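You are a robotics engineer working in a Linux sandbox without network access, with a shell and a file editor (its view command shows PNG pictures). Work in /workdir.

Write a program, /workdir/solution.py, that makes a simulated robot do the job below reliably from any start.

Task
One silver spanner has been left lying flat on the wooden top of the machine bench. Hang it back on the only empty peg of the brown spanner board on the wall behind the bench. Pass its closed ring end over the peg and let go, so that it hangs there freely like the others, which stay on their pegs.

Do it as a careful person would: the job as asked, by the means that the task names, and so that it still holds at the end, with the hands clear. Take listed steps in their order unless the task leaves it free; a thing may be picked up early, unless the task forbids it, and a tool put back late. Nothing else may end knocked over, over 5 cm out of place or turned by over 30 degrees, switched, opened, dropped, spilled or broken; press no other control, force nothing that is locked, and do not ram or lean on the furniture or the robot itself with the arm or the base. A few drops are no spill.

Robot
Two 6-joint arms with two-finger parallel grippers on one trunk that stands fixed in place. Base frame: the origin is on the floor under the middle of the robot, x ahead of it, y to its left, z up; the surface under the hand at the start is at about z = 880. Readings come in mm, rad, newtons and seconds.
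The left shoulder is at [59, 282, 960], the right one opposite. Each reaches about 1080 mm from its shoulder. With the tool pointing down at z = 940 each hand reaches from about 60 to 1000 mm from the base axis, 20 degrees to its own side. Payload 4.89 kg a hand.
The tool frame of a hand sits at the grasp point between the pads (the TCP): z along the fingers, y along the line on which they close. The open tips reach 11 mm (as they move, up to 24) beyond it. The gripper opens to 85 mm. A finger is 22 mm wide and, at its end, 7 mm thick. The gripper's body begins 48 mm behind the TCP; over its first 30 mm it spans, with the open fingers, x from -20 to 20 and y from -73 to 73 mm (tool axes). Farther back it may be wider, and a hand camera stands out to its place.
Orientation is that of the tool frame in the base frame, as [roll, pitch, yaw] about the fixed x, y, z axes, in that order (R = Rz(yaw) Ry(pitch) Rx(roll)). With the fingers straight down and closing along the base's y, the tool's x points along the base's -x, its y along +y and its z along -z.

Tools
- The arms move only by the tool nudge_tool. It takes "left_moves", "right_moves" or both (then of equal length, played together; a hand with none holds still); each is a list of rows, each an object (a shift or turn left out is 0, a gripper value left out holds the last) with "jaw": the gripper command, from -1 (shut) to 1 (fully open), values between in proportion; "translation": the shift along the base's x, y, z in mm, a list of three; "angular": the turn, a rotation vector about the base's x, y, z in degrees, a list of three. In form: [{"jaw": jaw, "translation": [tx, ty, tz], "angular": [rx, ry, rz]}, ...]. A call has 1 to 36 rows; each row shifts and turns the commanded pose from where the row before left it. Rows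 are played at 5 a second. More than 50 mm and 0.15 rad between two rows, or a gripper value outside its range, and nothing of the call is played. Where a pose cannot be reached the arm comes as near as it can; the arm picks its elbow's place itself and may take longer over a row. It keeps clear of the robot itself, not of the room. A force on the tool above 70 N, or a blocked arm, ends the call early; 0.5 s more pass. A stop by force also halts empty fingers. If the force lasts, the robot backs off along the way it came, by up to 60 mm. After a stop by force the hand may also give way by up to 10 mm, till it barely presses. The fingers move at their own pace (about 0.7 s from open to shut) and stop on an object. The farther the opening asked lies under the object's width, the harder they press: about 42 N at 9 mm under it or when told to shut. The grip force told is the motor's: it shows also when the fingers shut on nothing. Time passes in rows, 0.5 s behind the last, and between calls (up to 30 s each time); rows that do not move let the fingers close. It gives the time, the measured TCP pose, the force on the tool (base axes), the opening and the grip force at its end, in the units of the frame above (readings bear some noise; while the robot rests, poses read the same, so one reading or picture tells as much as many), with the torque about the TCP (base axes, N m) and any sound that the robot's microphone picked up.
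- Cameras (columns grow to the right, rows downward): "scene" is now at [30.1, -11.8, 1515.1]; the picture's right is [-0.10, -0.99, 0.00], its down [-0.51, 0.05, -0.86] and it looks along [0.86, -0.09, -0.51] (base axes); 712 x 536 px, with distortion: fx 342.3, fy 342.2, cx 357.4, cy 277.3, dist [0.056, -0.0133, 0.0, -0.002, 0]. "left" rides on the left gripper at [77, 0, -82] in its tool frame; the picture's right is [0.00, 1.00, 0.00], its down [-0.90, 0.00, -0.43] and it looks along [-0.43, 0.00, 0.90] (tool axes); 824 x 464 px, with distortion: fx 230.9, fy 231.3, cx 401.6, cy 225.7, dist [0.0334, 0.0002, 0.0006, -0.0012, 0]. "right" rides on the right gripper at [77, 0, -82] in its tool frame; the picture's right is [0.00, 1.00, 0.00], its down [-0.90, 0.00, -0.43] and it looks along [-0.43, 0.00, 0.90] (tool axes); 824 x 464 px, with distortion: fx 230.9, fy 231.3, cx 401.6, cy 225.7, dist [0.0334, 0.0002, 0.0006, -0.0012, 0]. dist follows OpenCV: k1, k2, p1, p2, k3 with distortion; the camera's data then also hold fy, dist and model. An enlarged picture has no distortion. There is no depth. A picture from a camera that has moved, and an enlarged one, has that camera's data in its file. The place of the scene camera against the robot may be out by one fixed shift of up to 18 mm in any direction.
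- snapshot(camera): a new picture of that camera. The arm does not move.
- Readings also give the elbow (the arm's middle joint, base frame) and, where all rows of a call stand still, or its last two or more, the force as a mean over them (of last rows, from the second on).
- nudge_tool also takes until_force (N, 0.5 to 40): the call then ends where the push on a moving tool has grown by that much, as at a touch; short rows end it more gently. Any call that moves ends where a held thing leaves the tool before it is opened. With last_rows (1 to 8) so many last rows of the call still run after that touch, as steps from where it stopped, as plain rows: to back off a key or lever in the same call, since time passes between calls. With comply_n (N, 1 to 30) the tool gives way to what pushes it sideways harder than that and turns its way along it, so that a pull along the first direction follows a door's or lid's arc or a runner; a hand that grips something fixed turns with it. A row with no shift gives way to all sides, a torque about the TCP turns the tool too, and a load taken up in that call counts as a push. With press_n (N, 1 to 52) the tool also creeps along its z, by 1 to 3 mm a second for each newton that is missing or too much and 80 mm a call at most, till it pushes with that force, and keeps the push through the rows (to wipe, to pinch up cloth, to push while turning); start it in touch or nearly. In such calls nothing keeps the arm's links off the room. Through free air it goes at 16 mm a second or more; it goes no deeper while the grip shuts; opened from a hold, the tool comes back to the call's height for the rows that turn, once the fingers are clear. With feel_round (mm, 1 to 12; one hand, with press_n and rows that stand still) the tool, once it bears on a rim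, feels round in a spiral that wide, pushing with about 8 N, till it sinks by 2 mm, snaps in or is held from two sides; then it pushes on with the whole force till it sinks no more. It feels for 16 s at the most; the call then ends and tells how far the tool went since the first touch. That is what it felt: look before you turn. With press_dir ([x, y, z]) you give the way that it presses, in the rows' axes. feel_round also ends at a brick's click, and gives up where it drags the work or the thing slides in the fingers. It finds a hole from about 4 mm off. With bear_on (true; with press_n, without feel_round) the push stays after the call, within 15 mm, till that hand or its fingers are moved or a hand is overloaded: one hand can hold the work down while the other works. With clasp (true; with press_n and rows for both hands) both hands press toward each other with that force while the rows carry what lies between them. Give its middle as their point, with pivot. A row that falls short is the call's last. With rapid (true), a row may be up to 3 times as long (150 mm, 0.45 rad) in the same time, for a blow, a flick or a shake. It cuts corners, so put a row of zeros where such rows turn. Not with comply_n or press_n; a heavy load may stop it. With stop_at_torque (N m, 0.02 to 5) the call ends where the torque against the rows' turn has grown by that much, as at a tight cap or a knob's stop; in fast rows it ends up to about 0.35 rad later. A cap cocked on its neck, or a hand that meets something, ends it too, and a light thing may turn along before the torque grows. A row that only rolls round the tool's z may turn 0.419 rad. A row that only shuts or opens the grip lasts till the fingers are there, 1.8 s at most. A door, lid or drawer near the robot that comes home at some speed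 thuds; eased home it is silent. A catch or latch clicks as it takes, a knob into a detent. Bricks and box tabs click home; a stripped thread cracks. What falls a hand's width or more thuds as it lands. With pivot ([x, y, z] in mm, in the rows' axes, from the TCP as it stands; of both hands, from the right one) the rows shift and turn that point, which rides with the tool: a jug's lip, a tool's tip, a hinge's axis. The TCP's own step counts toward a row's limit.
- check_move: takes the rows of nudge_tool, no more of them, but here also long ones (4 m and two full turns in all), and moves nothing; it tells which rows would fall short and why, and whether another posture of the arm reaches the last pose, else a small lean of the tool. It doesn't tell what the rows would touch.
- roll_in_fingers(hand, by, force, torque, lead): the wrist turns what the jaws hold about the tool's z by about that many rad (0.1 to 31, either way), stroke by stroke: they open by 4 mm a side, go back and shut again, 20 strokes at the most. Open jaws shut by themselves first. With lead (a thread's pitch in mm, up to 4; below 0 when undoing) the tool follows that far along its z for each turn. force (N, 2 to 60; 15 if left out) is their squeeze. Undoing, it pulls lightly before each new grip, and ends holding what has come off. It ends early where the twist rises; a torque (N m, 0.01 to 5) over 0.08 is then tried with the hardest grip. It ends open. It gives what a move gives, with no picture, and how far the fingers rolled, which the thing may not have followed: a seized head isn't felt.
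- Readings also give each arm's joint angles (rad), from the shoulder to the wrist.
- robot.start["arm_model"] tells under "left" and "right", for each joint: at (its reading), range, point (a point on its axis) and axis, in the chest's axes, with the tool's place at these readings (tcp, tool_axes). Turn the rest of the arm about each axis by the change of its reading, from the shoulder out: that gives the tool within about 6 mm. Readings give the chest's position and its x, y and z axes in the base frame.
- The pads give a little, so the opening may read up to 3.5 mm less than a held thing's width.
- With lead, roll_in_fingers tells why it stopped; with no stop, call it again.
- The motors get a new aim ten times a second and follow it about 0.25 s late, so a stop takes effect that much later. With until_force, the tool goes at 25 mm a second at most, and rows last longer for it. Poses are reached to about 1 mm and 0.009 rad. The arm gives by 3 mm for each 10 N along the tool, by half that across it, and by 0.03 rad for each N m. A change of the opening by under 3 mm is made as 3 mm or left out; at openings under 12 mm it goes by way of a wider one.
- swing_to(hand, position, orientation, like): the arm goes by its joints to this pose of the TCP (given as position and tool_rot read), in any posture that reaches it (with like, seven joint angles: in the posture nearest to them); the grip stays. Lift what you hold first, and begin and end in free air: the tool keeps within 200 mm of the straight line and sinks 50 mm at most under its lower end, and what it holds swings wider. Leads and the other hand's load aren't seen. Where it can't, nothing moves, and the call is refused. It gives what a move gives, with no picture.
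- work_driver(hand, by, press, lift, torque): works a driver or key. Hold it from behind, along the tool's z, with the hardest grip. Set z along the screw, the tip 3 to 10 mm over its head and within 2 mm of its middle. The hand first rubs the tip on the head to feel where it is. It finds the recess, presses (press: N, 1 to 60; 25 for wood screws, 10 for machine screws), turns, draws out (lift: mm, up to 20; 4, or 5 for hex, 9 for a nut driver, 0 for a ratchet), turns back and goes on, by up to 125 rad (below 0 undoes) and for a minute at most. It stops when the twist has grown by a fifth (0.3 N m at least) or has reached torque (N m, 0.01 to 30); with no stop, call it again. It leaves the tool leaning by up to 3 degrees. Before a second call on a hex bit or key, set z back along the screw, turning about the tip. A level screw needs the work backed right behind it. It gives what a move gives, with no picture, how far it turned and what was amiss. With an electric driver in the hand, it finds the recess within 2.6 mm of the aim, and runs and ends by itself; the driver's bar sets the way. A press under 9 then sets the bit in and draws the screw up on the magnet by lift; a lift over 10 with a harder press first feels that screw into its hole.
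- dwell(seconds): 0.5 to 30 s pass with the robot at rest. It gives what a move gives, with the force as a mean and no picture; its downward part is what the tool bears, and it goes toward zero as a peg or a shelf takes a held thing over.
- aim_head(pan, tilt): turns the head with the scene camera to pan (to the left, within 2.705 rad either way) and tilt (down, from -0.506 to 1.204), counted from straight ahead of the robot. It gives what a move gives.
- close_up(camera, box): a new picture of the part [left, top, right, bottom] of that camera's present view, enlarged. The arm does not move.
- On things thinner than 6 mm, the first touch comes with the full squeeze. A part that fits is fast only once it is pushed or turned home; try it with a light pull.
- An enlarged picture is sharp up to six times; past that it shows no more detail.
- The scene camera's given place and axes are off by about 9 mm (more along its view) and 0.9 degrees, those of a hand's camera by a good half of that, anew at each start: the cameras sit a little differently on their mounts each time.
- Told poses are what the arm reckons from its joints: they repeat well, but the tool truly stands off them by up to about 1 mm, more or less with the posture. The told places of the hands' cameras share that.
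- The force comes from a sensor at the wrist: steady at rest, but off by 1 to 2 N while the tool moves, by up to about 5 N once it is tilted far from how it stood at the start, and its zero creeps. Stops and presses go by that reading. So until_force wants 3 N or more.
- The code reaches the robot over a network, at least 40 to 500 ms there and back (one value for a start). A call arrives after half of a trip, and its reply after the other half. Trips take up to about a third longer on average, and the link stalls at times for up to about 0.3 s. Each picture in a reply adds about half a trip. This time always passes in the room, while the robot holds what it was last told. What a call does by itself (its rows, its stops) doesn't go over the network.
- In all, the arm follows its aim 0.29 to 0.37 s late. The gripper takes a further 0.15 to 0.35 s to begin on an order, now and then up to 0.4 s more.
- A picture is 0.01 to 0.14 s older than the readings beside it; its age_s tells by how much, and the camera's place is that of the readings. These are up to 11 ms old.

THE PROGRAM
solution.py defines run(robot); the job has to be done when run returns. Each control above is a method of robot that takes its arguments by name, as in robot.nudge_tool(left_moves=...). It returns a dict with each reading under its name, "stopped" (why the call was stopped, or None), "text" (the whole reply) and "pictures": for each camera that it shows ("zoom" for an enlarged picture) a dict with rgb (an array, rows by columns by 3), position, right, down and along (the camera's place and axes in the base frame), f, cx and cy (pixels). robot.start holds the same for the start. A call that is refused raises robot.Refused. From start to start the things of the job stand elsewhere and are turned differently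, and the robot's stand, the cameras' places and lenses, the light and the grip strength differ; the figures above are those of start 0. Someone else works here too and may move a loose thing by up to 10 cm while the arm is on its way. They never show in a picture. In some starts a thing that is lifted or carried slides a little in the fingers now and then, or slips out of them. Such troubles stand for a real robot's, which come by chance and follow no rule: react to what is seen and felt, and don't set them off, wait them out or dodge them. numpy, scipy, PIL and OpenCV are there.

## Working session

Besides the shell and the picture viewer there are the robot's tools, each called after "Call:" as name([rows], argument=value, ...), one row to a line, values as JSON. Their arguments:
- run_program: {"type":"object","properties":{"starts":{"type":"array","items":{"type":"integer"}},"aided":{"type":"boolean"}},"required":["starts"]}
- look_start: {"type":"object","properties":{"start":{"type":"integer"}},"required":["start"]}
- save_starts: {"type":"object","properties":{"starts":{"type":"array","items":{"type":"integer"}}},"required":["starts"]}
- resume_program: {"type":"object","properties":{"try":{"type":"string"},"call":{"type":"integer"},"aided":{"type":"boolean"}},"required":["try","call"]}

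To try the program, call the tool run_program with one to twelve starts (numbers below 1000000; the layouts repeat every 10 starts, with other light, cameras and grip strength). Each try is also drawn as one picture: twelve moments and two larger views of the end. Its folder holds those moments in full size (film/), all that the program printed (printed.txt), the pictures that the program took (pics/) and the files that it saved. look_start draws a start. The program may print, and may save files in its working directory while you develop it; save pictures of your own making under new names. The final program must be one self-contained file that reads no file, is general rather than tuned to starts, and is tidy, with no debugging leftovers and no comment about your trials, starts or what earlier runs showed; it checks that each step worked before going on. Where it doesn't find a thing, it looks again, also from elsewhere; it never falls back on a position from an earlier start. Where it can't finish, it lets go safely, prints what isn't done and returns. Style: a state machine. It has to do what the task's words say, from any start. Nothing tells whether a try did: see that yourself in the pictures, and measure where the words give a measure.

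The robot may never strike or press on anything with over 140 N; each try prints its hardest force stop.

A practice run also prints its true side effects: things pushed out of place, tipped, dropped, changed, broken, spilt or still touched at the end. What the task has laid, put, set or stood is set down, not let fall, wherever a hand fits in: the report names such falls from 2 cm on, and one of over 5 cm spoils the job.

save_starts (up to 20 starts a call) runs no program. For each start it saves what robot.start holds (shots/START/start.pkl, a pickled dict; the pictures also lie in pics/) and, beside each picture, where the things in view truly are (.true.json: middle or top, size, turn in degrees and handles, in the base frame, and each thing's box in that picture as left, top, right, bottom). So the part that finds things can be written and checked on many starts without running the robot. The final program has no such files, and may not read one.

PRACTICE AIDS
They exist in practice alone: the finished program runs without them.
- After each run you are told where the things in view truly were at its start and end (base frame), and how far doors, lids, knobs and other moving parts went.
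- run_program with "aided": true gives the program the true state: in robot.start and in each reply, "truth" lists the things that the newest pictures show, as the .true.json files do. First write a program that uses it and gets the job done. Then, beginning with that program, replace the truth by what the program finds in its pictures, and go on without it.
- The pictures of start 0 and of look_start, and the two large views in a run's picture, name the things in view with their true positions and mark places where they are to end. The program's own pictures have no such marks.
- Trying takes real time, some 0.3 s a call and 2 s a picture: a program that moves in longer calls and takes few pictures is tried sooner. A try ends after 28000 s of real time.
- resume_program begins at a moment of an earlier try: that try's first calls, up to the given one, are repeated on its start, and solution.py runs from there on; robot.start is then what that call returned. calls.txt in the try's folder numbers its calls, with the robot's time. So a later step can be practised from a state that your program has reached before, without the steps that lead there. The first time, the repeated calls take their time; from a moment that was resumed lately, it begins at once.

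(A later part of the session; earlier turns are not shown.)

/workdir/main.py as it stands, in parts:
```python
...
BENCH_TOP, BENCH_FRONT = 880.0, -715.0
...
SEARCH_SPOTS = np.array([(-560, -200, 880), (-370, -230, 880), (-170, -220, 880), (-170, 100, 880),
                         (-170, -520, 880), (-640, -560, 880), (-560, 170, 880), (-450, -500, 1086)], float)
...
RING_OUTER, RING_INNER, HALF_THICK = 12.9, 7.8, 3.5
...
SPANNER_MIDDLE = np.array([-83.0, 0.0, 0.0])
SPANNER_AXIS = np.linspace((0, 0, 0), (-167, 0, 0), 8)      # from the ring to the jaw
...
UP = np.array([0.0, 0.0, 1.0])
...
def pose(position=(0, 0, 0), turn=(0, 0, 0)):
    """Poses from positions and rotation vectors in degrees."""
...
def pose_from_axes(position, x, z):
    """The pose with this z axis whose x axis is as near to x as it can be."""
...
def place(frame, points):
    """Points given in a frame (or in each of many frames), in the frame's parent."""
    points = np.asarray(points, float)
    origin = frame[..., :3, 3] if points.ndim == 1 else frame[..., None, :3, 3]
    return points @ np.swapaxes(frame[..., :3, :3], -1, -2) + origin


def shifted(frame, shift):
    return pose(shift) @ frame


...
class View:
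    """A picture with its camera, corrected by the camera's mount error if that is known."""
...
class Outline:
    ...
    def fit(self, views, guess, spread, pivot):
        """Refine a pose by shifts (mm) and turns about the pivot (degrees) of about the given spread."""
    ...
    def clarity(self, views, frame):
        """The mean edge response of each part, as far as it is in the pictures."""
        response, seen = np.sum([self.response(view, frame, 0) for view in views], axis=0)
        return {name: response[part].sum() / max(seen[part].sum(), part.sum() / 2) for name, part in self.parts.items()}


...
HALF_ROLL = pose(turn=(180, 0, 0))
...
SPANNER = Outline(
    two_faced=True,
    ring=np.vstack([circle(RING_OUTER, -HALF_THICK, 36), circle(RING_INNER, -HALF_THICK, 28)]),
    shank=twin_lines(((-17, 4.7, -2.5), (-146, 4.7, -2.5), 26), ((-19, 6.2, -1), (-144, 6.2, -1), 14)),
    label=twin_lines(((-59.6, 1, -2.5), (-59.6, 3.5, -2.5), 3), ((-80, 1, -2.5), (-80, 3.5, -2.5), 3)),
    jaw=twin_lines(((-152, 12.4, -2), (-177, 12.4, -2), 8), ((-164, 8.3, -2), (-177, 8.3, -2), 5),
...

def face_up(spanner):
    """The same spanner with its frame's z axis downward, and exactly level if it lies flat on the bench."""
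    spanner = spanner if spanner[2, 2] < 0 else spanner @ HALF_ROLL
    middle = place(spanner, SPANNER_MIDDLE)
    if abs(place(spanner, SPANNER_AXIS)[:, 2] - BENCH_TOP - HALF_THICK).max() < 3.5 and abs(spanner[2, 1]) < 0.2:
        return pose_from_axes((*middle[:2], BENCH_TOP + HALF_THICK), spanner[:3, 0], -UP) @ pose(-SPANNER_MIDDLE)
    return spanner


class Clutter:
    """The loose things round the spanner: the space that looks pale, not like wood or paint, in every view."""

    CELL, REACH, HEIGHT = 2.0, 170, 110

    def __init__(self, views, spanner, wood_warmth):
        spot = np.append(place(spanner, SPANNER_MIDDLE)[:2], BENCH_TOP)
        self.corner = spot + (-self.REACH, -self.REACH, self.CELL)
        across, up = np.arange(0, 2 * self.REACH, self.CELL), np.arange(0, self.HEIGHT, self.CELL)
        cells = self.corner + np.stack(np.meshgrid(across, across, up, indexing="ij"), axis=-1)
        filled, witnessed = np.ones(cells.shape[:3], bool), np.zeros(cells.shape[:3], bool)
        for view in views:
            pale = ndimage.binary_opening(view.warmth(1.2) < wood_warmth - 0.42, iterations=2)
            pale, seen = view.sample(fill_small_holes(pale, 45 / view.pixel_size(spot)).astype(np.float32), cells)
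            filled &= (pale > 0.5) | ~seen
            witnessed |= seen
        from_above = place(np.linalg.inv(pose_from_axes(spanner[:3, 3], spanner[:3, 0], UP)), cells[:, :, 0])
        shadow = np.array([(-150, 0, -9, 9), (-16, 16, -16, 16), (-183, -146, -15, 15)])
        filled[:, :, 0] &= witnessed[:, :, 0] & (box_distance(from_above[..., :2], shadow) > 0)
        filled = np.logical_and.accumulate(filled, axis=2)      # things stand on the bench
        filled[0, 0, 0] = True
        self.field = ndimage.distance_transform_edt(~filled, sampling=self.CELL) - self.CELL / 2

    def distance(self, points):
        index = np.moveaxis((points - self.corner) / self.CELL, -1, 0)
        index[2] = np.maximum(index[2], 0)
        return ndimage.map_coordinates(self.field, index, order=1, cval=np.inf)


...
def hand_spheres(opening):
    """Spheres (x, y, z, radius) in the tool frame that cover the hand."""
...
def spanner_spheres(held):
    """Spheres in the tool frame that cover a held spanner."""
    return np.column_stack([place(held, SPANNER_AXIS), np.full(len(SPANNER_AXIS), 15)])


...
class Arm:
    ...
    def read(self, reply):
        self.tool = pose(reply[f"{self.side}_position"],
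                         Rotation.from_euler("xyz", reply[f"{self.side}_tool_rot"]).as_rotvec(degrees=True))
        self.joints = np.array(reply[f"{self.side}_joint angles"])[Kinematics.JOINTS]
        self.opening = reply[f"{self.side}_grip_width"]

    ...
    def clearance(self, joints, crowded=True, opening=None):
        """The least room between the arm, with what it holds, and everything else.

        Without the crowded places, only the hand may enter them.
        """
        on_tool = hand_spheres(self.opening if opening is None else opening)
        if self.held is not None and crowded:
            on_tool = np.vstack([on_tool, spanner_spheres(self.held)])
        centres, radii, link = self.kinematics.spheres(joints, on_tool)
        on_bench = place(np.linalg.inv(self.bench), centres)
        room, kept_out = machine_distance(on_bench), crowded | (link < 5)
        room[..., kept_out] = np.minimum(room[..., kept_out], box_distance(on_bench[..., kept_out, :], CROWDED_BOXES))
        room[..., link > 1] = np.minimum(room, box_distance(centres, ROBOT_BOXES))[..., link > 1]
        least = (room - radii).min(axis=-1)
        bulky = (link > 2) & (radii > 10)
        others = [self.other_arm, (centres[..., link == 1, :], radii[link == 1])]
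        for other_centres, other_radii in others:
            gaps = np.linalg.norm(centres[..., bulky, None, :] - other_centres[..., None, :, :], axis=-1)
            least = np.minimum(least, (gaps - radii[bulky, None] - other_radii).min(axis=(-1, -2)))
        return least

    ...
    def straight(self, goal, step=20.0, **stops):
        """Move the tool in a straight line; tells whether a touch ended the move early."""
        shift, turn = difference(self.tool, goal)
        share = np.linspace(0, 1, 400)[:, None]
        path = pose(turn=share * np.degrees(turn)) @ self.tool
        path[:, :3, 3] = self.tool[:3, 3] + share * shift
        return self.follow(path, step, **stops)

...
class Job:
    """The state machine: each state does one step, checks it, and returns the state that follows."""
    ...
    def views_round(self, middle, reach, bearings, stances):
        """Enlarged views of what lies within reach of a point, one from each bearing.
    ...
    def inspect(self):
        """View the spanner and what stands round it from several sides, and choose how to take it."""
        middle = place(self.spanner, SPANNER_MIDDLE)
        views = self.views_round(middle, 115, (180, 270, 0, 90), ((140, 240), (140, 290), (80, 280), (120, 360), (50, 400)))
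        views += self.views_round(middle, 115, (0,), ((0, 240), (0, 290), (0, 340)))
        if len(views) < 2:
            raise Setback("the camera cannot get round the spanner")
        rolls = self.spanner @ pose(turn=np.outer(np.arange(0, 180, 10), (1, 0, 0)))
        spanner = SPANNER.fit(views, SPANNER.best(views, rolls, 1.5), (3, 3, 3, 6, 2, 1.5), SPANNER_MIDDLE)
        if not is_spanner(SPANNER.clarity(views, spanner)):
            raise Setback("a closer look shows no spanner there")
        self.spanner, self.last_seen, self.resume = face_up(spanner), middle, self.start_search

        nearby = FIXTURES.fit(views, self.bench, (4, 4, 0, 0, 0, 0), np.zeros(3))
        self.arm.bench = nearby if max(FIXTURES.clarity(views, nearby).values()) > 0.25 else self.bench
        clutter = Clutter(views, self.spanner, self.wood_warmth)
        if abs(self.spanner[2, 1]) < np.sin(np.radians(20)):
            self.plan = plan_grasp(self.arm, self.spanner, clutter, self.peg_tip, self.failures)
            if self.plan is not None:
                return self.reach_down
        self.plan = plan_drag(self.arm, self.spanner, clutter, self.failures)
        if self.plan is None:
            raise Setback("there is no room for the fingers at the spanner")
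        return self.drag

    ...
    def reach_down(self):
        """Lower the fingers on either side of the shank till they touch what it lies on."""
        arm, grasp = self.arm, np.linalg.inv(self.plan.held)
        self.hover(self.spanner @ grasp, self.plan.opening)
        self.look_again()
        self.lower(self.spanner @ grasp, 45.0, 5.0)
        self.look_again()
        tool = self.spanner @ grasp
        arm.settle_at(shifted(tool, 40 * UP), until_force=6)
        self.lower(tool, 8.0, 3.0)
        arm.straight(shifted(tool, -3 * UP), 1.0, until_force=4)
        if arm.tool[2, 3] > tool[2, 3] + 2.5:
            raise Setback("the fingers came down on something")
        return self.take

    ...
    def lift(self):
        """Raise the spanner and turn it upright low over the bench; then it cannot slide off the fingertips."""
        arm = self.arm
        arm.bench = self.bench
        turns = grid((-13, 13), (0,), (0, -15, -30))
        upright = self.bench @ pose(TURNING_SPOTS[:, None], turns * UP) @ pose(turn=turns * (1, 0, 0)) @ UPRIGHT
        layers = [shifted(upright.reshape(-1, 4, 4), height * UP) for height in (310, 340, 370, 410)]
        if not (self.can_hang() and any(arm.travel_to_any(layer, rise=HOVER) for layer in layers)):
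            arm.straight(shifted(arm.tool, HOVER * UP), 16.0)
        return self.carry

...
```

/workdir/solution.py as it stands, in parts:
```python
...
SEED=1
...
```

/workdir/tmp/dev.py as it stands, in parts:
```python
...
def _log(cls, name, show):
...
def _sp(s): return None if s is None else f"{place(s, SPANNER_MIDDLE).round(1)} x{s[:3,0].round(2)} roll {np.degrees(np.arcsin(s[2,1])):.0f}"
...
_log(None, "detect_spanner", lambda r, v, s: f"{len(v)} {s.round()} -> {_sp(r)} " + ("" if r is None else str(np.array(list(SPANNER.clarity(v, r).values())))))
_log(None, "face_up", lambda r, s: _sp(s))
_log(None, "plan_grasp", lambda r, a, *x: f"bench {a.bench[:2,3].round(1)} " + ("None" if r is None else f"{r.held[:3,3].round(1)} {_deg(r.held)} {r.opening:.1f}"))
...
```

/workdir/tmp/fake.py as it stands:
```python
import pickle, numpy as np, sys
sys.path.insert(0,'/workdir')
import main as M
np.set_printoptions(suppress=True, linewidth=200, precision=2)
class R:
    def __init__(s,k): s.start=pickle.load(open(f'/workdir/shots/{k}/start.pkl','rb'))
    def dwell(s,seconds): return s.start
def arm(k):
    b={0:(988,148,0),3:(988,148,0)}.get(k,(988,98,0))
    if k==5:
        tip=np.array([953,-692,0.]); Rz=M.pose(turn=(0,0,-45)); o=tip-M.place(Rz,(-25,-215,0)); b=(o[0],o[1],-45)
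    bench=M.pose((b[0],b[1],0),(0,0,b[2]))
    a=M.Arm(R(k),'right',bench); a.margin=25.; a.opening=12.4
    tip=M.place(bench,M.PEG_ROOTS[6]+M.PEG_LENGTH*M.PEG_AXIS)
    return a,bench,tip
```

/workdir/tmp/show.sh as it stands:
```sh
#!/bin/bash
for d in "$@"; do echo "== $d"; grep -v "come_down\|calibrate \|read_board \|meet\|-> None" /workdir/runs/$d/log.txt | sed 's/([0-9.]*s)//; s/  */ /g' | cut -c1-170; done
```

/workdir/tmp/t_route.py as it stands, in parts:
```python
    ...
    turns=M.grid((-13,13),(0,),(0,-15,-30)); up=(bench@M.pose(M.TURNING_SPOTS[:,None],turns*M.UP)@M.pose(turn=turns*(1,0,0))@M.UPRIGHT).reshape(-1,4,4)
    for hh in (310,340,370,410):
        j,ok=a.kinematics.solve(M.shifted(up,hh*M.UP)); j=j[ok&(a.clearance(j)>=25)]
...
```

```bash
cd /workdir && sed -i 's/for hh in (310,340,370,410)/for hh in (int(sys.argv[1]),410)/' tmp/t_route.py && python3 tmp/t_route.py 345 | cut -d'|' -f1 | sed 's/q6 [-0-9.]* [-0-9.]* [-0-9.]*//' & sleep 1; cd /workdir && python3 tmp/t_route.py 375 | cut -d'|' -f1 | sed 's/q6 [-0-9.]* [-0-9.]* [-0-9.]*//' > tmp/o.txt; wait; echo; cat tmp/o.txt
```

```text
0 0 6  [-496. -228. 1146.] -0.8 [-420. -220. 1225.] -0.0 
0 180 6  [-550. -180. 1111.] -0.9 [-420. -220. 1225.] -0.0 
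2 0 8  [-486. -225. 1135.] -0.8 [-420. -220. 1225.] -0.0 
2 180 8  [-525. -178. 1107.] -0.9 [-420. -220. 1225.] -0.0 
3 0 6  [-494. -241. 1206.] -0.6 [-350. -220. 1225.] 0.0 
3 180 6  [-515. -173. 1088.] -1.0 [-370. -232. 1197.] -0.6 [-350. -220. 1225.] 0.0 
5 0 4  [-312. -195. 1134.] -0.9 [-306. -228. 1228.] -0.1 [-350. -220. 1225.] 0.0 
5 180 4  [-313. -194. 1134.] -0.9 [-350. -220. 1225.] 0.0 
6 0 8  [-438. -191. 1176.] -0.6 [-420. -220. 1225.] -0.0 
6 180 8  [-520. -219. 1089.] -0.9 [-420. -220. 1225.] -0.0 
8 0 8  [-398. -240. 1106.] -0.9 [-350. -260. 1225.] 0.0 
8 180 8  [-447. -179. 1057.] -1.0 [-407. -196. 1090.] -1.0 [-350. -260. 1225.] 0.0 
9 0 8  [-496. -226. 1091.] -0.9 [-420. -220. 1225.] -0.0 
9 180 8  [-502. -194. 1108.] -0.9 [-420. -220. 1225.] -0.0 
1 0 8  [-286. -285. 1226.] -0.1 [-350. -260. 1225.] -0.0 
1 180 8  [-286. -284. 1226.] -0.1 [-350. -260. 1225.] -0.0 

0 0 12  [-442. -229. 1136.] -0.6 [-420. -220. 1255.] -0.0 
0 180 12  [-563. -170. 1118.] -0.9 [-420. -220. 1255.] -0.0 
2 0 14  [-419. -238. 1183.] -0.6 [-420. -220. 1255.] -0.0 
2 180 14  [-536. -168. 1115.] -0.9 [-420. -220. 1255.] -0.0 
3 0 12  [-407. -232. 1190.] -0.6 [-420. -220. 1255.] 0.0 
3 180 12  [-524. -178. 1114.] -0.9 [-420. -220. 1255.] 0.0 
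5 0 10  [-411. -291. 1235.] -0.5 [-350. -220. 1255.] 0.0 
5 180 10  [-315. -195. 1139.] -0.9 [-350. -220. 1255.] 0.0 
6 0 14  [-538. -179. 1114.] -0.9 [-420. -220. 1255.] -0.0 
6 180 14  [-451. -211. 1133.] -0.9 [-420. -220. 1255.] -0.0 
8 0 14  [-495. -289. 1181.] -0.6 [-350. -220. 1255.] 0.0 
8 180 14  [-409. -232. 1108.] -0.9 [-350. -220. 1255.] 0.0 
9 0 14  [-404. -253. 1183.] -0.6 [-420. -220. 1255.] 0.0 
9 180 14  [-512. -182. 1115.] -0.9 [-420. -220. 1255.] 0.0 
1 0 14  [-288. -285. 1252.] -0.1 [-350. -260. 1255.] -0.0 
1 180 14  [-288. -285. 1252.] -0.1 [-350. -260. 1255.] -0.0 
```

```bash
cd /workdir && sed -i 's/for height in (310, 340, 370, 410)/for height in (345, 375, 410)/' main.py && cat > tmp/mk.sh <<'E'
#!/bin/bash
# mk.sh SEED FROM TO DROPS
cd /workdir; (cat main.py tmp/dev.py; echo "SEED=$1; WHEN=($2,$3)"; sed "s/\"left\": 3/\"left\": $4/" tmp/stress.py) > solution.py; python3 -c "import solution"; rm -f log.txt
E
chmod +x tmp/mk.sh; tmp/mk.sh 1 14 50 3
```

```text
(no output)
```

Call:
run_program(starts=[0,1,5], aided=true)

```text
start 0: the program ran to its end; ended at 302 s after 115 calls; force stops 0; side effects: wall spanner is still touched; picture: runs/019_start0/film.png
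truly, at the start (base frame, mm): spanner middle [331.0, -11.0, 883.0], turned 33.0 degrees; seventh spanner peg top [963.0, -65.0, 1547.0], turned -90.0 degrees; arbor press ram middle [490.0, 130.0, 1175.0], slid to 0.0 (shut 0.0, open 78.0); ultrasonic bath lid middle [538.0, -350.0, 1078.0], turned to -0.0 degrees (shut 0.0, open 100.0); arbor press lever middle [612.0, 62.0, 1342.0], turned to 0.0 degrees (shut 0.0, open 124.0); ultrasonic start button middle [432.0, -360.0, 935.0], slid to -0.0 (shut 0.0, open 5.0); ultrasonic timer dial middle [429.0, -295.0, 920.0], turned to 0.0 degrees (shut 0.0, open 60.0); ultrasonic bath switch middle [424.0, -230.0, 919.0], turned to -25.0 degrees (shut -25.0, open 25.0); drill quill middle [510.0, 630.0, 1253.0], slid to -0.0 (shut 0.0, open 70.0); cream case bearing middle [598.0, -70.0, 958.0], slid to 0.0 (shut 0.0, open 10.0); drilled mounting plate middle [480.0, 430.0, 886.0], turned 78.0 degrees; crankcase half middle [598.0, -70.0, 917.0], turned 90.0 degrees; greasy bearing middle [350.0, -450.0, 885.0], turned 90.0 degrees; shop rag middle [728.0, 392.0, 881.0], its own corners [[827.0, 288.0, 881.0], [833.0, 486.0, 881.0], [634.0, 492.0, 881.0], [628.0, 295.0, 881.0]], 100% lying open
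truly, at the end (base frame, mm): spanner middle [904.0, 115.0, 1038.0], turned 105.0 degrees; seventh spanner peg top [963.0, -65.0, 1547.0], turned -90.0 degrees; arbor press ram middle [490.0, 130.0, 1175.0], slid to 0.0 (shut 0.0, open 78.0); arbor press lever middle [612.0, 62.0, 1342.0], turned to 0.0 degrees (shut 0.0, open 124.0); cream case bearing middle [598.0, -70.0, 958.0], slid to 0.0 (shut 0.0, open 10.0); crankcase half middle [598.0, -70.0, 917.0], turned 90.0 degrees; drill quill middle [510.0, 630.0, 1253.0], slid to -0.0 (shut 0.0, open 70.0); shop rag middle [728.0, 392.0, 881.0], its own corners [[827.0, 288.0, 881.0], [833.0, 486.0, 881.0], [634.0, 492.0, 881.0], [628.0, 295.0, 881.0]], 100% lying open; drilled mounting plate middle [480.0, 430.0, 886.0], turned 78.0 degrees; spanner middle [965.0, 105.0, 1436.0], turned -90.0 degrees; spanner middle [965.0, 190.0, 1427.0], turned -90.0 degrees; spanner middle [965.0, 20.0, 1445.0], turned -90.0 degrees; spanner middle [965.0, 275.0, 1418.0], turned -90.0 degrees; spanner middle [965.0, 360.0, 1409.0], turned -90.0 degrees
truly, parts that move: arbor press ram slides from 0 (shut) to 78 (open) mm: 0 at the start, 0 to 0 on the way, 0 at the end; ultrasonic bath lid turns from 0 (shut) to 100 (open) degrees: -0 at the start, -0 to -0 on the way, -0 at the end; arbor press lever turns from 0 (shut) to 124 (open) degrees: 0 at the start, 0 to 0 on the way, 0 at the end; ultrasonic start button slides from 0 (shut) to 5 (open) mm: -0 at the start, -0 to -0 on the way, -0 at the end; ultrasonic timer dial turns from 0 (shut) to 60 (open) degrees: 0 at the start, 0 to 0 on the way, 0 at the end; ultrasonic bath switch turns from -25 (shut) to 25 (open) degrees: -25 at the start, -25 to -25 on the way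, -25 at the end; drill quill slides from 0 (shut) to 70 (open) mm: -0 at the start, -0 to -0 on the way, -0 at the end; cream case bearing slides from 0 (shut) to 10 (open) mm: 0 at the start, 0 to 0 on the way, 0 at the end
Not done: the spanner is not on its peg.

start 1: the program ran to its end; ended at 444 s after 154 calls; force stops 0; side effects: wall spanner was dropped, not set down; picture: runs/019_start1/film.png
truly, at the start (base frame, mm): spanner middle [391.0, -50.0, 883.0], turned 90.0 degrees; seventh spanner peg top [963.0, -115.0, 1547.0], turned -90.0 degrees; ultrasonic bath lid middle [538.0, -400.0, 1078.0], turned to -0.0 degrees (shut 0.0, open 100.0); arbor press ram middle [490.0, 80.0, 1175.0], slid to 0.0 (shut 0.0, open 78.0); drill quill middle [510.0, 580.0, 1253.0], slid to -0.0 (shut 0.0, open 70.0); drill guard middle [445.0, 580.0, 1215.0], turned to 0.0 degrees (shut 0.0, open 110.0); arbor press lever middle [612.0, 12.0, 1342.0], turned to 0.0 degrees (shut 0.0, open 124.0); ultrasonic bath switch middle [424.0, -280.0, 919.0], turned to -25.0 degrees (shut -25.0, open 25.0); cream case bearing middle [447.0, -120.0, 958.0], slid to 0.0 (shut 0.0, open 10.0); drill feed lever middle [529.0, 495.0, 1475.0], turned to -0.0 degrees (shut 0.0, open 100.0); ultrasonic timer dial middle [429.0, -345.0, 920.0], turned to 0.0 degrees (shut 0.0, open 60.0); ultrasonic start button middle [432.0, -410.0, 935.0], slid to -0.0 (shut 0.0, open 5.0); drilled mounting plate middle [480.0, 380.0, 886.0], turned 78.0 degrees; crankcase half middle [447.0, -120.0, 917.0], turned 90.0 degrees; shop rag middle [728.0, 342.0, 881.0], its own corners [[827.0, 238.0, 881.0], [833.0, 436.0, 881.0], [634.0, 442.0, 881.0], [628.0, 245.0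, 881.0]], 100% lying open; greasy bearing middle [350.0, -500.0, 885.0], turned 90.0 degrees
truly, at the end (base frame, mm): spanner middle [962.0, -115.0, 1455.0], turned 96.0 degrees; seventh spanner peg top [963.0, -115.0, 1547.0], turned -90.0 degrees; ultrasonic bath lid middle [538.0, -400.0, 1078.0], turned to -0.0 degrees (shut 0.0, open 100.0); arbor press ram middle [490.0, 80.0, 1175.0], slid to 0.0 (shut 0.0, open 78.0); drill quill middle [510.0, 580.0, 1253.0], slid to -0.0 (shut 0.0, open 70.0); drill guard middle [445.0, 580.0, 1215.0], turned to 0.0 degrees (shut 0.0, open 110.0); arbor press lever middle [612.0, 12.0, 1342.0], turned to 0.0 degrees (shut 0.0, open 124.0); ultrasonic bath switch middle [424.0, -280.0, 919.0], turned to -25.0 degrees (shut -25.0, open 25.0); cream case bearing middle [447.0, -120.0, 958.0], slid to 0.0 (shut 0.0, open 10.0); drill feed lever middle [529.0, 495.0, 1475.0], turned to -0.0 degrees (shut 0.0, open 100.0); ultrasonic timer dial middle [429.0, -345.0, 920.0], turned to 0.0 degrees (shut 0.0, open 60.0); ultrasonic start button middle [432.0, -410.0, 935.0], slid to -0.0 (shut 0.0, open 5.0); drilled mounting plate middle [480.0, 380.0, 886.0], turned 78.0 degrees; crankcase half middle [447.0, -120.0, 917.0], turned 90.0 degrees; shop rag middle [728.0, 342.0, 881.0], its own corners [[827.0, 238.0, 881.0], [833.0, 436.0, 881.0], [634.0, 442.0, 881.0], [628.0, 245.0, 881.0]], 100% lying open; greasy bearing middle [350.0, -500.0, 885.0], turned 90.0 degrees
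truly, parts that move: ultrasonic bath lid turns from 0 (shut) to 100 (open) degrees: -0 at the start, -0 to -0 on the way, -0 at the end; arbor press ram slides from 0 (shut) to 78 (open) mm: 0 at the start, 0 to 0 on the way, 0 at the end; drill quill slides from 0 (shut) to 70 (open) mm: -0 at the start, -0 to -0 on the way, -0 at the end; drill guard turns from 0 (shut) to 110 (open) degrees: 0 at the start, 0 to 0 on the way, 0 at the end; arbor press lever turns from 0 (shut) to 124 (open) degrees: 0 at the start, 0 to 0 on the way, 0 at the end; ultrasonic bath switch turns from -25 (shut) to 25 (open) degrees: -25 at the start, -25 to -25 on the way, -25 at the end; cream case bearing slides from 0 (shut) to 10 (open) mm: 0 at the start, 0 to 0 on the way, 0 at the end; drill feed lever turns from 0 (shut) to 100 (open) degrees: -0 at the start, -0 to -0 on the way, -0 at the end
Done: the spanner hangs on its peg.

start 5: the program ran to its end; ended at 505 s after 183 calls; force stops 0; side effects: wall spanner is still touched; wall spanner was dropped, not set down; picture: runs/019_start5/film.png
truly, at the start (base frame, mm): spanner middle [732.0, -378.0, 883.0], turned 45.0 degrees; seventh spanner peg top [953.0, -692.0, 1547.0], turned -135.0 degrees; arbor press ram middle [757.0, -219.0, 1175.0], slid to 0.0 (shut 0.0, open 78.0); arbor press lever middle [795.0, -354.0, 1342.0], turned to 0.0 degrees (shut 0.0, open 124.0); ultrasonic bath switch middle [456.0, -427.0, 919.0], turned to -25.0 degrees (shut -25.0, open 25.0); ultrasonic bath lid middle [451.0, -592.0, 1078.0], turned to -0.0 degrees (shut 0.0, open 100.0); ultrasonic timer dial middle [413.0, -477.0, 920.0], turned to -0.0 degrees (shut 0.0, open 60.0); cream case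 bearing middle [722.0, -467.0, 958.0], slid to 0.0 (shut 0.0, open 10.0); ultrasonic start button middle [369.0, -524.0, 935.0], slid to -0.0 (shut 0.0, open 5.0); crankcase half middle [722.0, -467.0, 917.0], turned 45.0 degrees
truly, at the end (base frame, mm): spanner middle [900.0, -405.0, 1058.0], turned -65.0 degrees; seventh spanner peg top [953.0, -692.0, 1547.0], turned -135.0 degrees; cream case bearing middle [722.0, -467.0, 958.0], slid to 0.0 (shut 0.0, open 10.0); crankcase half middle [722.0, -467.0, 917.0], turned 45.0 degrees; arbor press ram middle [757.0, -219.0, 1175.0], slid to 0.0 (shut 0.0, open 78.0); arbor press lever middle [795.0, -354.0, 1342.0], turned to 0.0 degrees (shut 0.0, open 124.0); shop rag middle [1110.0, -202.0, 881.0], its own corners [[1107.0, -346.0, 881.0], [1250.0, -210.0, 881.0], [1115.0, -65.0, 881.0], [971.0, -200.0, 881.0]], 100% lying open; spanner middle [1075.0, -573.0, 1436.0], turned -135.0 degrees; bearings drawer middle [848.0, -141.0, 748.0], slid to 0.0 (shut 0.0, open 336.0); spanner middle [1015.0, -633.0, 1445.0], turned -135.0 degrees; spanner middle [1135.0, -513.0, 1427.0], turned -135.0 degrees; ultrasonic bath switch middle [456.0, -427.0, 919.0], turned to -25.0 degrees (shut -25.0, open 25.0); ultrasonic bath lid middle [451.0, -592.0, 1078.0], turned to -0.0 degrees (shut 0.0, open 100.0)
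truly, parts that move: arbor press ram slides from 0 (shut) to 78 (open) mm: 0 at the start, 0 to 0 on the way, 0 at the end; arbor press lever turns from 0 (shut) to 124 (open) degrees: 0 at the start, 0 to 0 on the way, 0 at the end; ultrasonic bath switch turns from -25 (shut) to 25 (open) degrees: -25 at the start, -25 to -25 on the way, -25 at the end; ultrasonic bath lid turns from 0 (shut) to 100 (open) degrees: -0 at the start, -0 to -0 on the way, -0 at the end; ultrasonic timer dial turns from 0 (shut) to 60 (open) degrees: -0 at the start, -0 to -0 on the way, -0 at the end; cream case bearing slides from 0 (shut) to 10 (open) mm: 0 at the start, 0 to 0 on the way, 0 at the end; ultrasonic start button slides from 0 (shut) to 5 (open) mm: -0 at the start, -0 to -0 on the way, -0 at the end; bearings drawer slides from 0 (shut) to 336 (open) mm: 0 at the start, 0 to 0 on the way, 0 at the end
Not done: the spanner is not on its peg.
```

```bash
cd /workdir && tmp/show.sh 019_start0 | head -36; tmp/show.sh 019_start1 | head -42;  tmp/show.sh 019_start5 | head -50
```

```text
== 019_start0
START_SEARCH detect_spanner 3 [429. -52. 880.] -> [331.2 -10.7 883.2] x[-0.54 0.84 -0.01] roll -1 [0.63 0.65 0.14 0.51] 
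INSPECT face_up [330.8 -10.6 884.1] x[-0.53 0.85 0.01] roll -0 
 plan_grasp bench [988.8 149.6] [96. 0. 20.7] [0. 0. 0.] 24.4 
 inspect TRUE [[331.0, -11.0, 883.0], 33.0, 0, [879.0, 887.0]] 
REACH_DOWN reach_down: the spanner is no longer where it was seen
RECOVER recover tool [ 339. -22. 1028.] w 24.8 last [331. -11. 883.] 
START_SEARCH detect_spanner 3 [331. -11. 880.] -> [412.7 -41.6 883.5] x[-0.54 0.84 0.01] roll 3 [0.75 0.57 0.54 0.47] 
INSPECT face_up [412.5 -41.1 884.2] x[-0.54 0.84 0.01] roll 1 
 plan_grasp bench [988.8 149.1] [96. 0. 20.7] [0. 0. 0.] 24.4 
 inspect TRUE [[413.0, -41.0, 883.0], 33.0, 0, [879.0, 887.0]] 
REACH_DOWN TAKE LIFT route [ 509. -83. 1113.] z-0.90 [ 569. -71. 1225.] z-0.00 
CARRY route [ 691. -60. 1338.] z0.00 [ 862. -86. 1464.] z-0.01 
 FORCED DROP at row 5
carry: the spanner has slipped in the fingers
RECOVER recover tool [ 854. -82. 1458.] w 0.0 last [ 875. -77. 1470.] 
START_SEARCH detect_spanner 3 [869. -77. 880.] -> [904.7 113.6 883.7] x[0.97 0.25 0.01] roll -2 [ 0.65 0.59 -0.32 0.56] 
INSPECT face_up [905. 114.1 884.6] x[0.97 0.26 0. ] roll 0 
 plan_grasp bench [989.1 148.5] [123.4 2.2 71.1] [ -5. -20. 0.] 24.4 
 inspect TRUE [[904.0, 115.0, 883.0], 105.0, 180, [879.0, 887.0]] 
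REACH_DOWN TAKE LIFT CARRY LAY_DOWN lay_down: there is no free place to set the spanner down
RECOVER recover tool [ 850. 99. 1063.] w 13.3 last [905. 114. 884.] 
CARRY LAY_DOWN lay_down: there is no free place to set the spanner down
RECOVER recover tool [ 850. 99. 1063.] w 13.3 last [905. 114. 884.] 
CARRY LAY_DOWN lay_down: there is no free place to set the spanner down
RECOVER recover tool [ 850. 99. 1063.] w 13.3 last [905. 114. 884.] 
CARRY LAY_DOWN lay_down: there is no free place to set the spanner down
RECOVER recover tool [ 850. 99. 1063.] w 13.3 last [905. 114. 884.] 
CARRY LAY_DOWN lay_down: there is no free place to set the spanner down
RECOVER recover tool [ 850. 99. 1063.] w 13.3 last [905. 114. 884.] 
CARRY LAY_DOWN lay_down: there is no free place to set the spanner down
RECOVER recover tool [ 850. 99. 1063.] w 13.3 last [905. 114. 884.] 
CARRY LAY_DOWN lay_down: there is no free place to set the spanner down
RECOVER recover tool [ 850. 99. 1063.] w 13.3 last [905. 114. 884.] 
CARRY LAY_DOWN lay_down: there is no free place to set the spanner down
RECOVER recover tool [ 850. 99. 1063.] w 13.3 last [905. 114. 884.] 
== 019_start1
START_SEARCH detect_spanner 3 [ 430. -101. 880.] -> [391.5 -51.5 882.6] x[-1. 0. 0.01] roll -0 [0.7 0.63 0.36 0.48] 
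INSPECT face_up [390.7 -50.4 884. ] x[-1. 0. 0.01] roll -1 
 plan_grasp bench [988.8 100.7] [76. 0. 20.7] [0. 0. 0.] 24.4 
 inspect TRUE [[391.0, -50.0, 883.0], 90.0, 0, [879.0, 887.0]] 
REACH_DOWN TAKE LIFT route [ 511. -128. 1136.] z-0.77 [ 570. -121. 1225.] z0.00 
CARRY route [ 706. -112. 1352.] z0.11 [ 862. -130. 1483.] z-0.00 
 FORCED DROP at row 1
carry: the spanner has slipped in the fingers
RECOVER recover tool [ 642. -109. 1285.] w 0.0 last [ 663. -114. 1279.] 
START_SEARCH detect_spanner 3 [ 663. -114. 880.] -> [ 566.3 -178.5 884.9] x[-0.75 -0.66 0. ] roll 3 [ 0.68 0.67 -0.44 0.42] 
INSPECT face_up [ 565.4 -177.7 883.9] x[-0.75 -0.66 0.01] roll 1 
 plan_grasp bench [988. 101.3] [104. 0. 20.7] [0. 0. 0.] 24.4 
 inspect TRUE [[566.0, -178.0, 883.0], -49.0, 180, [879.0, 887.0]] 
REACH_DOWN TAKE LIFT route [ 644. -114. 1091.] z-0.94 [ 640. -161. 1225.] z0.00 
CARRY route [ 698. -163. 1351.] z0.05 [ 861. -97. 1456.] z0.00 
 FORCED DROP at row 0
carry: the spanner has slipped in the fingers
RECOVER recover tool [ 746. -141. 1379.] w 0.0 last [ 763. -152. 1401.] 
START_SEARCH detect_spanner 3 [ 763. -152. 880.] -> [785.1 -54.2 883.5] x[0.52 0.85 0.01] roll 6 [ 0.54 0.53 -0.31 0.54] 
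INSPECT face_up [784.6 -53.5 884.8] x[ 0.52 0.86 -0. ] roll 1 
 plan_grasp bench [986.6 100.8] [96. 0. 20.7] [0. 0. 0.] 24.4 
 inspect TRUE [[784.0, -54.0, 883.0], 149.0, 180, [879.0, 887.0]] 
REACH_DOWN TAKE LIFT route [ 808. -123. 1187.] z-0.59 [ 640. -161. 1225.] z0.00 
 FORCED DROP at row 9
lift: the spanner has slipped in the fingers
RECOVER recover tool [ 640. -160. 1225.] w 0.0 last [ 660. -168. 1238.] 
START_SEARCH detect_spanner 3 [ 660. -168. 880.] -> [ 696.6 -257.8 882.5] x[-0.31 -0.95 0.02] roll -6 [ 0.51 0.56 -0.41 0.46] 
INSPECT face_up [ 698.1 -257.2 881.9] x[-0.31 -0.95 0.02] roll -2 
 plan_grasp bench [987.2 100.5] [100. 0. 20.7] [0. 0. 0.] 24.4 
 inspect TRUE [[697.0, -256.0, 883.0], -17.0, 180, [879.0, 887.0]] 
REACH_DOWN TAKE LIFT route [ 640. -161. 1225.] z0.00 
CARRY route [ 710. -158. 1256.] z-0.09 [ 860. -100. 1460.] z-0.00 
 measure_held 1.5 [101.3 0.3 21.9] [0.3 0.2 0.6] 
THREAD measure_held 0.1 [101.4 0.3 22. ] [0. 0.4 0.5] 
RELEASE VERIFY FINISH RECOVER Done: the spanner hangs on its peg.
== 019_start5
START_SEARCH detect_spanner 3 [ 587. -303. 880.] -> [ 731.4 -379.7 886.2] x[-0.71 0.71 0. ] roll 3 [0.53 0.54 0.71 0.7 ] 
INSPECT face_up [ 731.5 -379.7 884.4] x[-0.7 0.71 0. ] roll 3 
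 plan_grasp bench [1124.2 -558.1] [76. 0. 20.7] [0. 0. 0.] 24.4 
 inspect TRUE [[732.0, -378.0, 883.0], 45.0, 0, [879.0, 887.0]] 
REACH_DOWN TAKE LIFT route [ 787. -599. 1158.] z-0.67 [ 721. -466. 1225.] z0.00 
CARRY route [ 871. -630. 1484.] z-0.00 
 FORCED DROP at row 0
carry: the spanner has slipped in the fingers
RECOVER recover tool [ 765. -491. 1265.] w 0.0 last [ 775. -509. 1258.] 
START_SEARCH detect_spanner 3 [ 775. -509. 880.] -> [ 747.3 -660.5 885.5] x[-0.5 -0.87 0. ] roll 2 [0.82 0.66 0.51 0.46] 
INSPECT face_up [ 748.3 -658.5 886.4] x[-0.5 -0.87 0. ] roll 0 
 plan_grasp bench [1125.4 -560.2] [96. 0. 20.7] [0. 0. 0.] 24.4 
 inspect TRUE [[749.0, -657.0, 883.0], 150.0, 0, [879.0, 887.0]] 
REACH_DOWN TAKE LIFT route [ 802. -569. 1120.] z-0.74 [ 721. -466. 1225.] z0.00 
CARRY route [ 790. -519. 1341.] z0.01 [ 891. -607. 1464.] z-0.00 
 FORCED DROP at row 1
carry: the spanner has slipped in the fingers
RECOVER recover tool [ 849. -560. 1398.] w 0.0 last [ 861. -577. 1411.] 
START_SEARCH detect_spanner 3 [ 861. -577. 880.] -> [ 892.3 -403.4 888.5] x[-0.84 -0.54 0.07] roll -75 [ 0.27 0.64 -0.14 0.08] 
INSPECT face_up [ 893.5 -397.4 853.4] x[-0.82 -0.52 0.23] roll -73 
 plan_drag None 
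inspect: there is no room for the fingers at the spanner
RECOVER recover tool [ 866. -468. 1038.] w 85.3 last [ 892. -403. 889.] 
START_SEARCH detect_spanner 2 [ 892. -403. 880.] -> [ 898.5 -409.6 901.3] x[-0.86 -0.5 -0.1 ] roll -58 [ 0.32 0.6 -0.3 0.18] 
INSPECT face_up [ 896.1 -409.5 903. ] x[-0.86 -0.5 -0.08] roll -63 
 plan_drag [ 850. -436. 929.] z[ 0. 0. -1.] x[-0.87 -0.5 0. ] [ 23. -39. 0.] 
 inspect TRUE [[899.0, -403.0, 893.0], 30.0, 90, [878.0, 908.0]] 
DRAG START_SEARCH detect_spanner 2 [ 899. -410. 880.] -> [ 899.3 -409.5 890.8] x[ 0.89 0.46 -0.03] roll -1 [0.66 0.56 0.73 0.42] 
INSPECT face_up [ 901.2 -410.3 887.3] x[ 0.89 0.46 -0.02] roll -13 
 plan_grasp bench [1123.2 -559.7] [106.6 0. 41.4] [ 0. -10. 0.] 24.4 
 inspect TRUE [[901.0, -408.0, 883.0], -63.0, 0, [879.0, 887.0]] 
REACH_DOWN TAKE take: the fingers did not close on the shank
RECOVER recover tool [ 878. -429. 1049.] w 24.9 last [ 899. -409. 891.] 
START_SEARCH detect_spanner 2 [ 899. -409. 880.] -> [ 899.5 -407.9 887.2] x[ 0.9 0.43 -0.01] roll -5 [0.63 0.59 0.55 0.48] 
INSPECT face_up [ 900.2 -406.9 887.2] x[ 0.9 0.43 -0.02] roll -6 
 plan_grasp bench [1123.9 -558.9] [97.1 1. 61.5] [ -5. -20. 0.] 22.9 
 inspect TRUE [[899.0, -404.0, 883.0], -65.0, 0, [879.0, 887.0]] 
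REACH_DOWN reach_down: the fingers came down on something
RECOVER recover tool [ 872. -419. 1009.] w 22.3 last [ 900. -408. 887.] 
START_SEARCH detect_spanner 2 [ 900. -408. 880.] -> [ 898.5 -407.6 883.2] x[0.91 0.42 0. ] roll 3 [0.74 0.53 0.76 0.53] 
INSPECT face_up [ 900.2 -407. 887.2] x[ 0.9 0.43 -0.02] roll -1 
 plan_grasp bench [1123.5 -559.8] [-114.5 0.7 42.8] [ -15.7 0. -179.3] 22.9 
 inspect TRUE [[899.0, -404.0, 883.0], -65.0, 0, [879.0, 887.0]] 
REACH_DOWN TAKE LIFT CARRY LAY_DOWN lay_down: there is no free place to set the spanner down
RECOVER recover tool [ 866. -421. 1042.] w 13.3 last [ 898. -408. 883.] 
CARRY LAY_DOWN lay_down: there is no free place to set the spanner down
RECOVER recover tool [ 866. -421. 1082.] w 12.8 last [ 898. -408. 883.] 
CARRY LAY_DOWN lay_down: there is no free place to set the spanner down
RECOVER recover tool [ 866. -421. 1082.] w 12.8 last [ 898. -408. 883.] 
```

```bash
cd /workdir && python3 - <<'E'
s=open('main.py').read()
def rep(a,b,n=1):
    global s
    assert s.count(a)==n,(s.count(a),a)
    s=s.replace(a,b)
def between(a,b,new):
    global s
    i=s.index(a); j=s.index(b,i); s=s[:i]+new+s[j:]
between('''        """The least room between the arm, with what it holds''','        centres, radii, link = self','''        """The least room between the arm and everything else, with the hand as it is or empty at an opening.

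        If the crowded places do not count, the hand alone may enter them.
        """
        on_tool = hand_spheres(self.opening if opening is None else opening)
        if self.held is not None and opening is None:
            on_tool = np.vstack([on_tool, spanner_spheres(self.held)])
''')
between('def face_up(spanner):','class Clutter','''def at_rest(views, spanner):
    """The spanner with its frame's z axis downward; fitted anew as exactly level if it lies about flat on the bench."""
    spanner = spanner if spanner[2, 2] < 0 else spanner @ HALF_ROLL
    if abs(place(spanner, SPANNER_AXIS)[:, 2] - BENCH_TOP - HALF_THICK).max() > 8 or abs(spanner[2, 1]) > 0.4:
        return spanner
    middle = np.append(place(spanner, SPANNER_MIDDLE)[:2], BENCH_TOP + HALF_THICK)
    level = pose_from_axes(middle, spanner[:3, 0], -UP) @ pose(-SPANNER_MIDDLE)
    return SPANNER.fit(views, level, (2, 2, 0, 0, 0, 1), SPANNER_MIDDLE)


''')
rep('face_up(spanner), middle','at_rest(views, spanner), middle')
rep('''        arm.straight(shifted(tool, -3 * UP), 1.0, until_force=4)
        if arm.tool''','''        arm.straight(shifted(tool, -6 * UP), 1.0, until_force=4)
        if arm.tool''')
open('main.py','w').write(s)
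d=open('tmp/dev.py').read()
d=d.replace('_log(None, "face_up", lambda r, s: _sp(s))','_log(None, "at_rest", lambda r, v, s: f"{len(v)} {_sp(s)} {np.array(list(SPANNER.clarity(v, s).values()))}")')
open('tmp/dev.py','w').write(d)
E
cat > tmp/allspots.py <<'E'

def _search(self):
    for rnd in (0, 1):
        for spot in place(self.bench, SEARCH_SPOTS):
            self.views_round(spot, 190, np.array([60, 180, 300]) + 40 * rnd, ((110, 370), (60, 400), (110, 480), (20, 440), (-200, 400)))
    return self.finish
Job.search = _search
E
tmp/mk.sh 1 14 50 0; cat tmp/allspots.py >> solution.py
cat > tmp/rec.py <<'E'
import sys, pickle, glob, json, numpy as np
sys.path.insert(0,'/workdir')
import main as M, util
np.set_printoptions(suppress=True, linewidth=200, precision=2)
def load(run):
    d=f'/workdir/runs/{run}'
    recs=pickle.load(open(d+'/rec.pkl','rb'))
    files=sorted(glob.glob(d+'/pics/*_zoom.json'), key=lambda f:int(f.split('/')[-1].split('_')[0]))
    js=[json.load(open(f)) for f in files]
    P=np.array([M.pose_from_axes(j['position'],j['right'],j['along']) for j in js]); at=0
    for r in recs:
        r['files']=[]
        for p,fl in r['views']:
            e=abs((P@r['mount']-p)[:,:3]*(100,100,100,1)).max(axis=(1,2)); e[:at]=1e9
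            i=int(np.argmax(e<0.3)) if (e<0.3).any() else None
            if i is None: continue
            at=i+1; r['files'].append((files[i][:-5],fl))
    return recs
def views(r):
    return [M.View(util.load(f),r['mount'],fl) for f,fl in r['files']]
E
```

```text
(no output)
```

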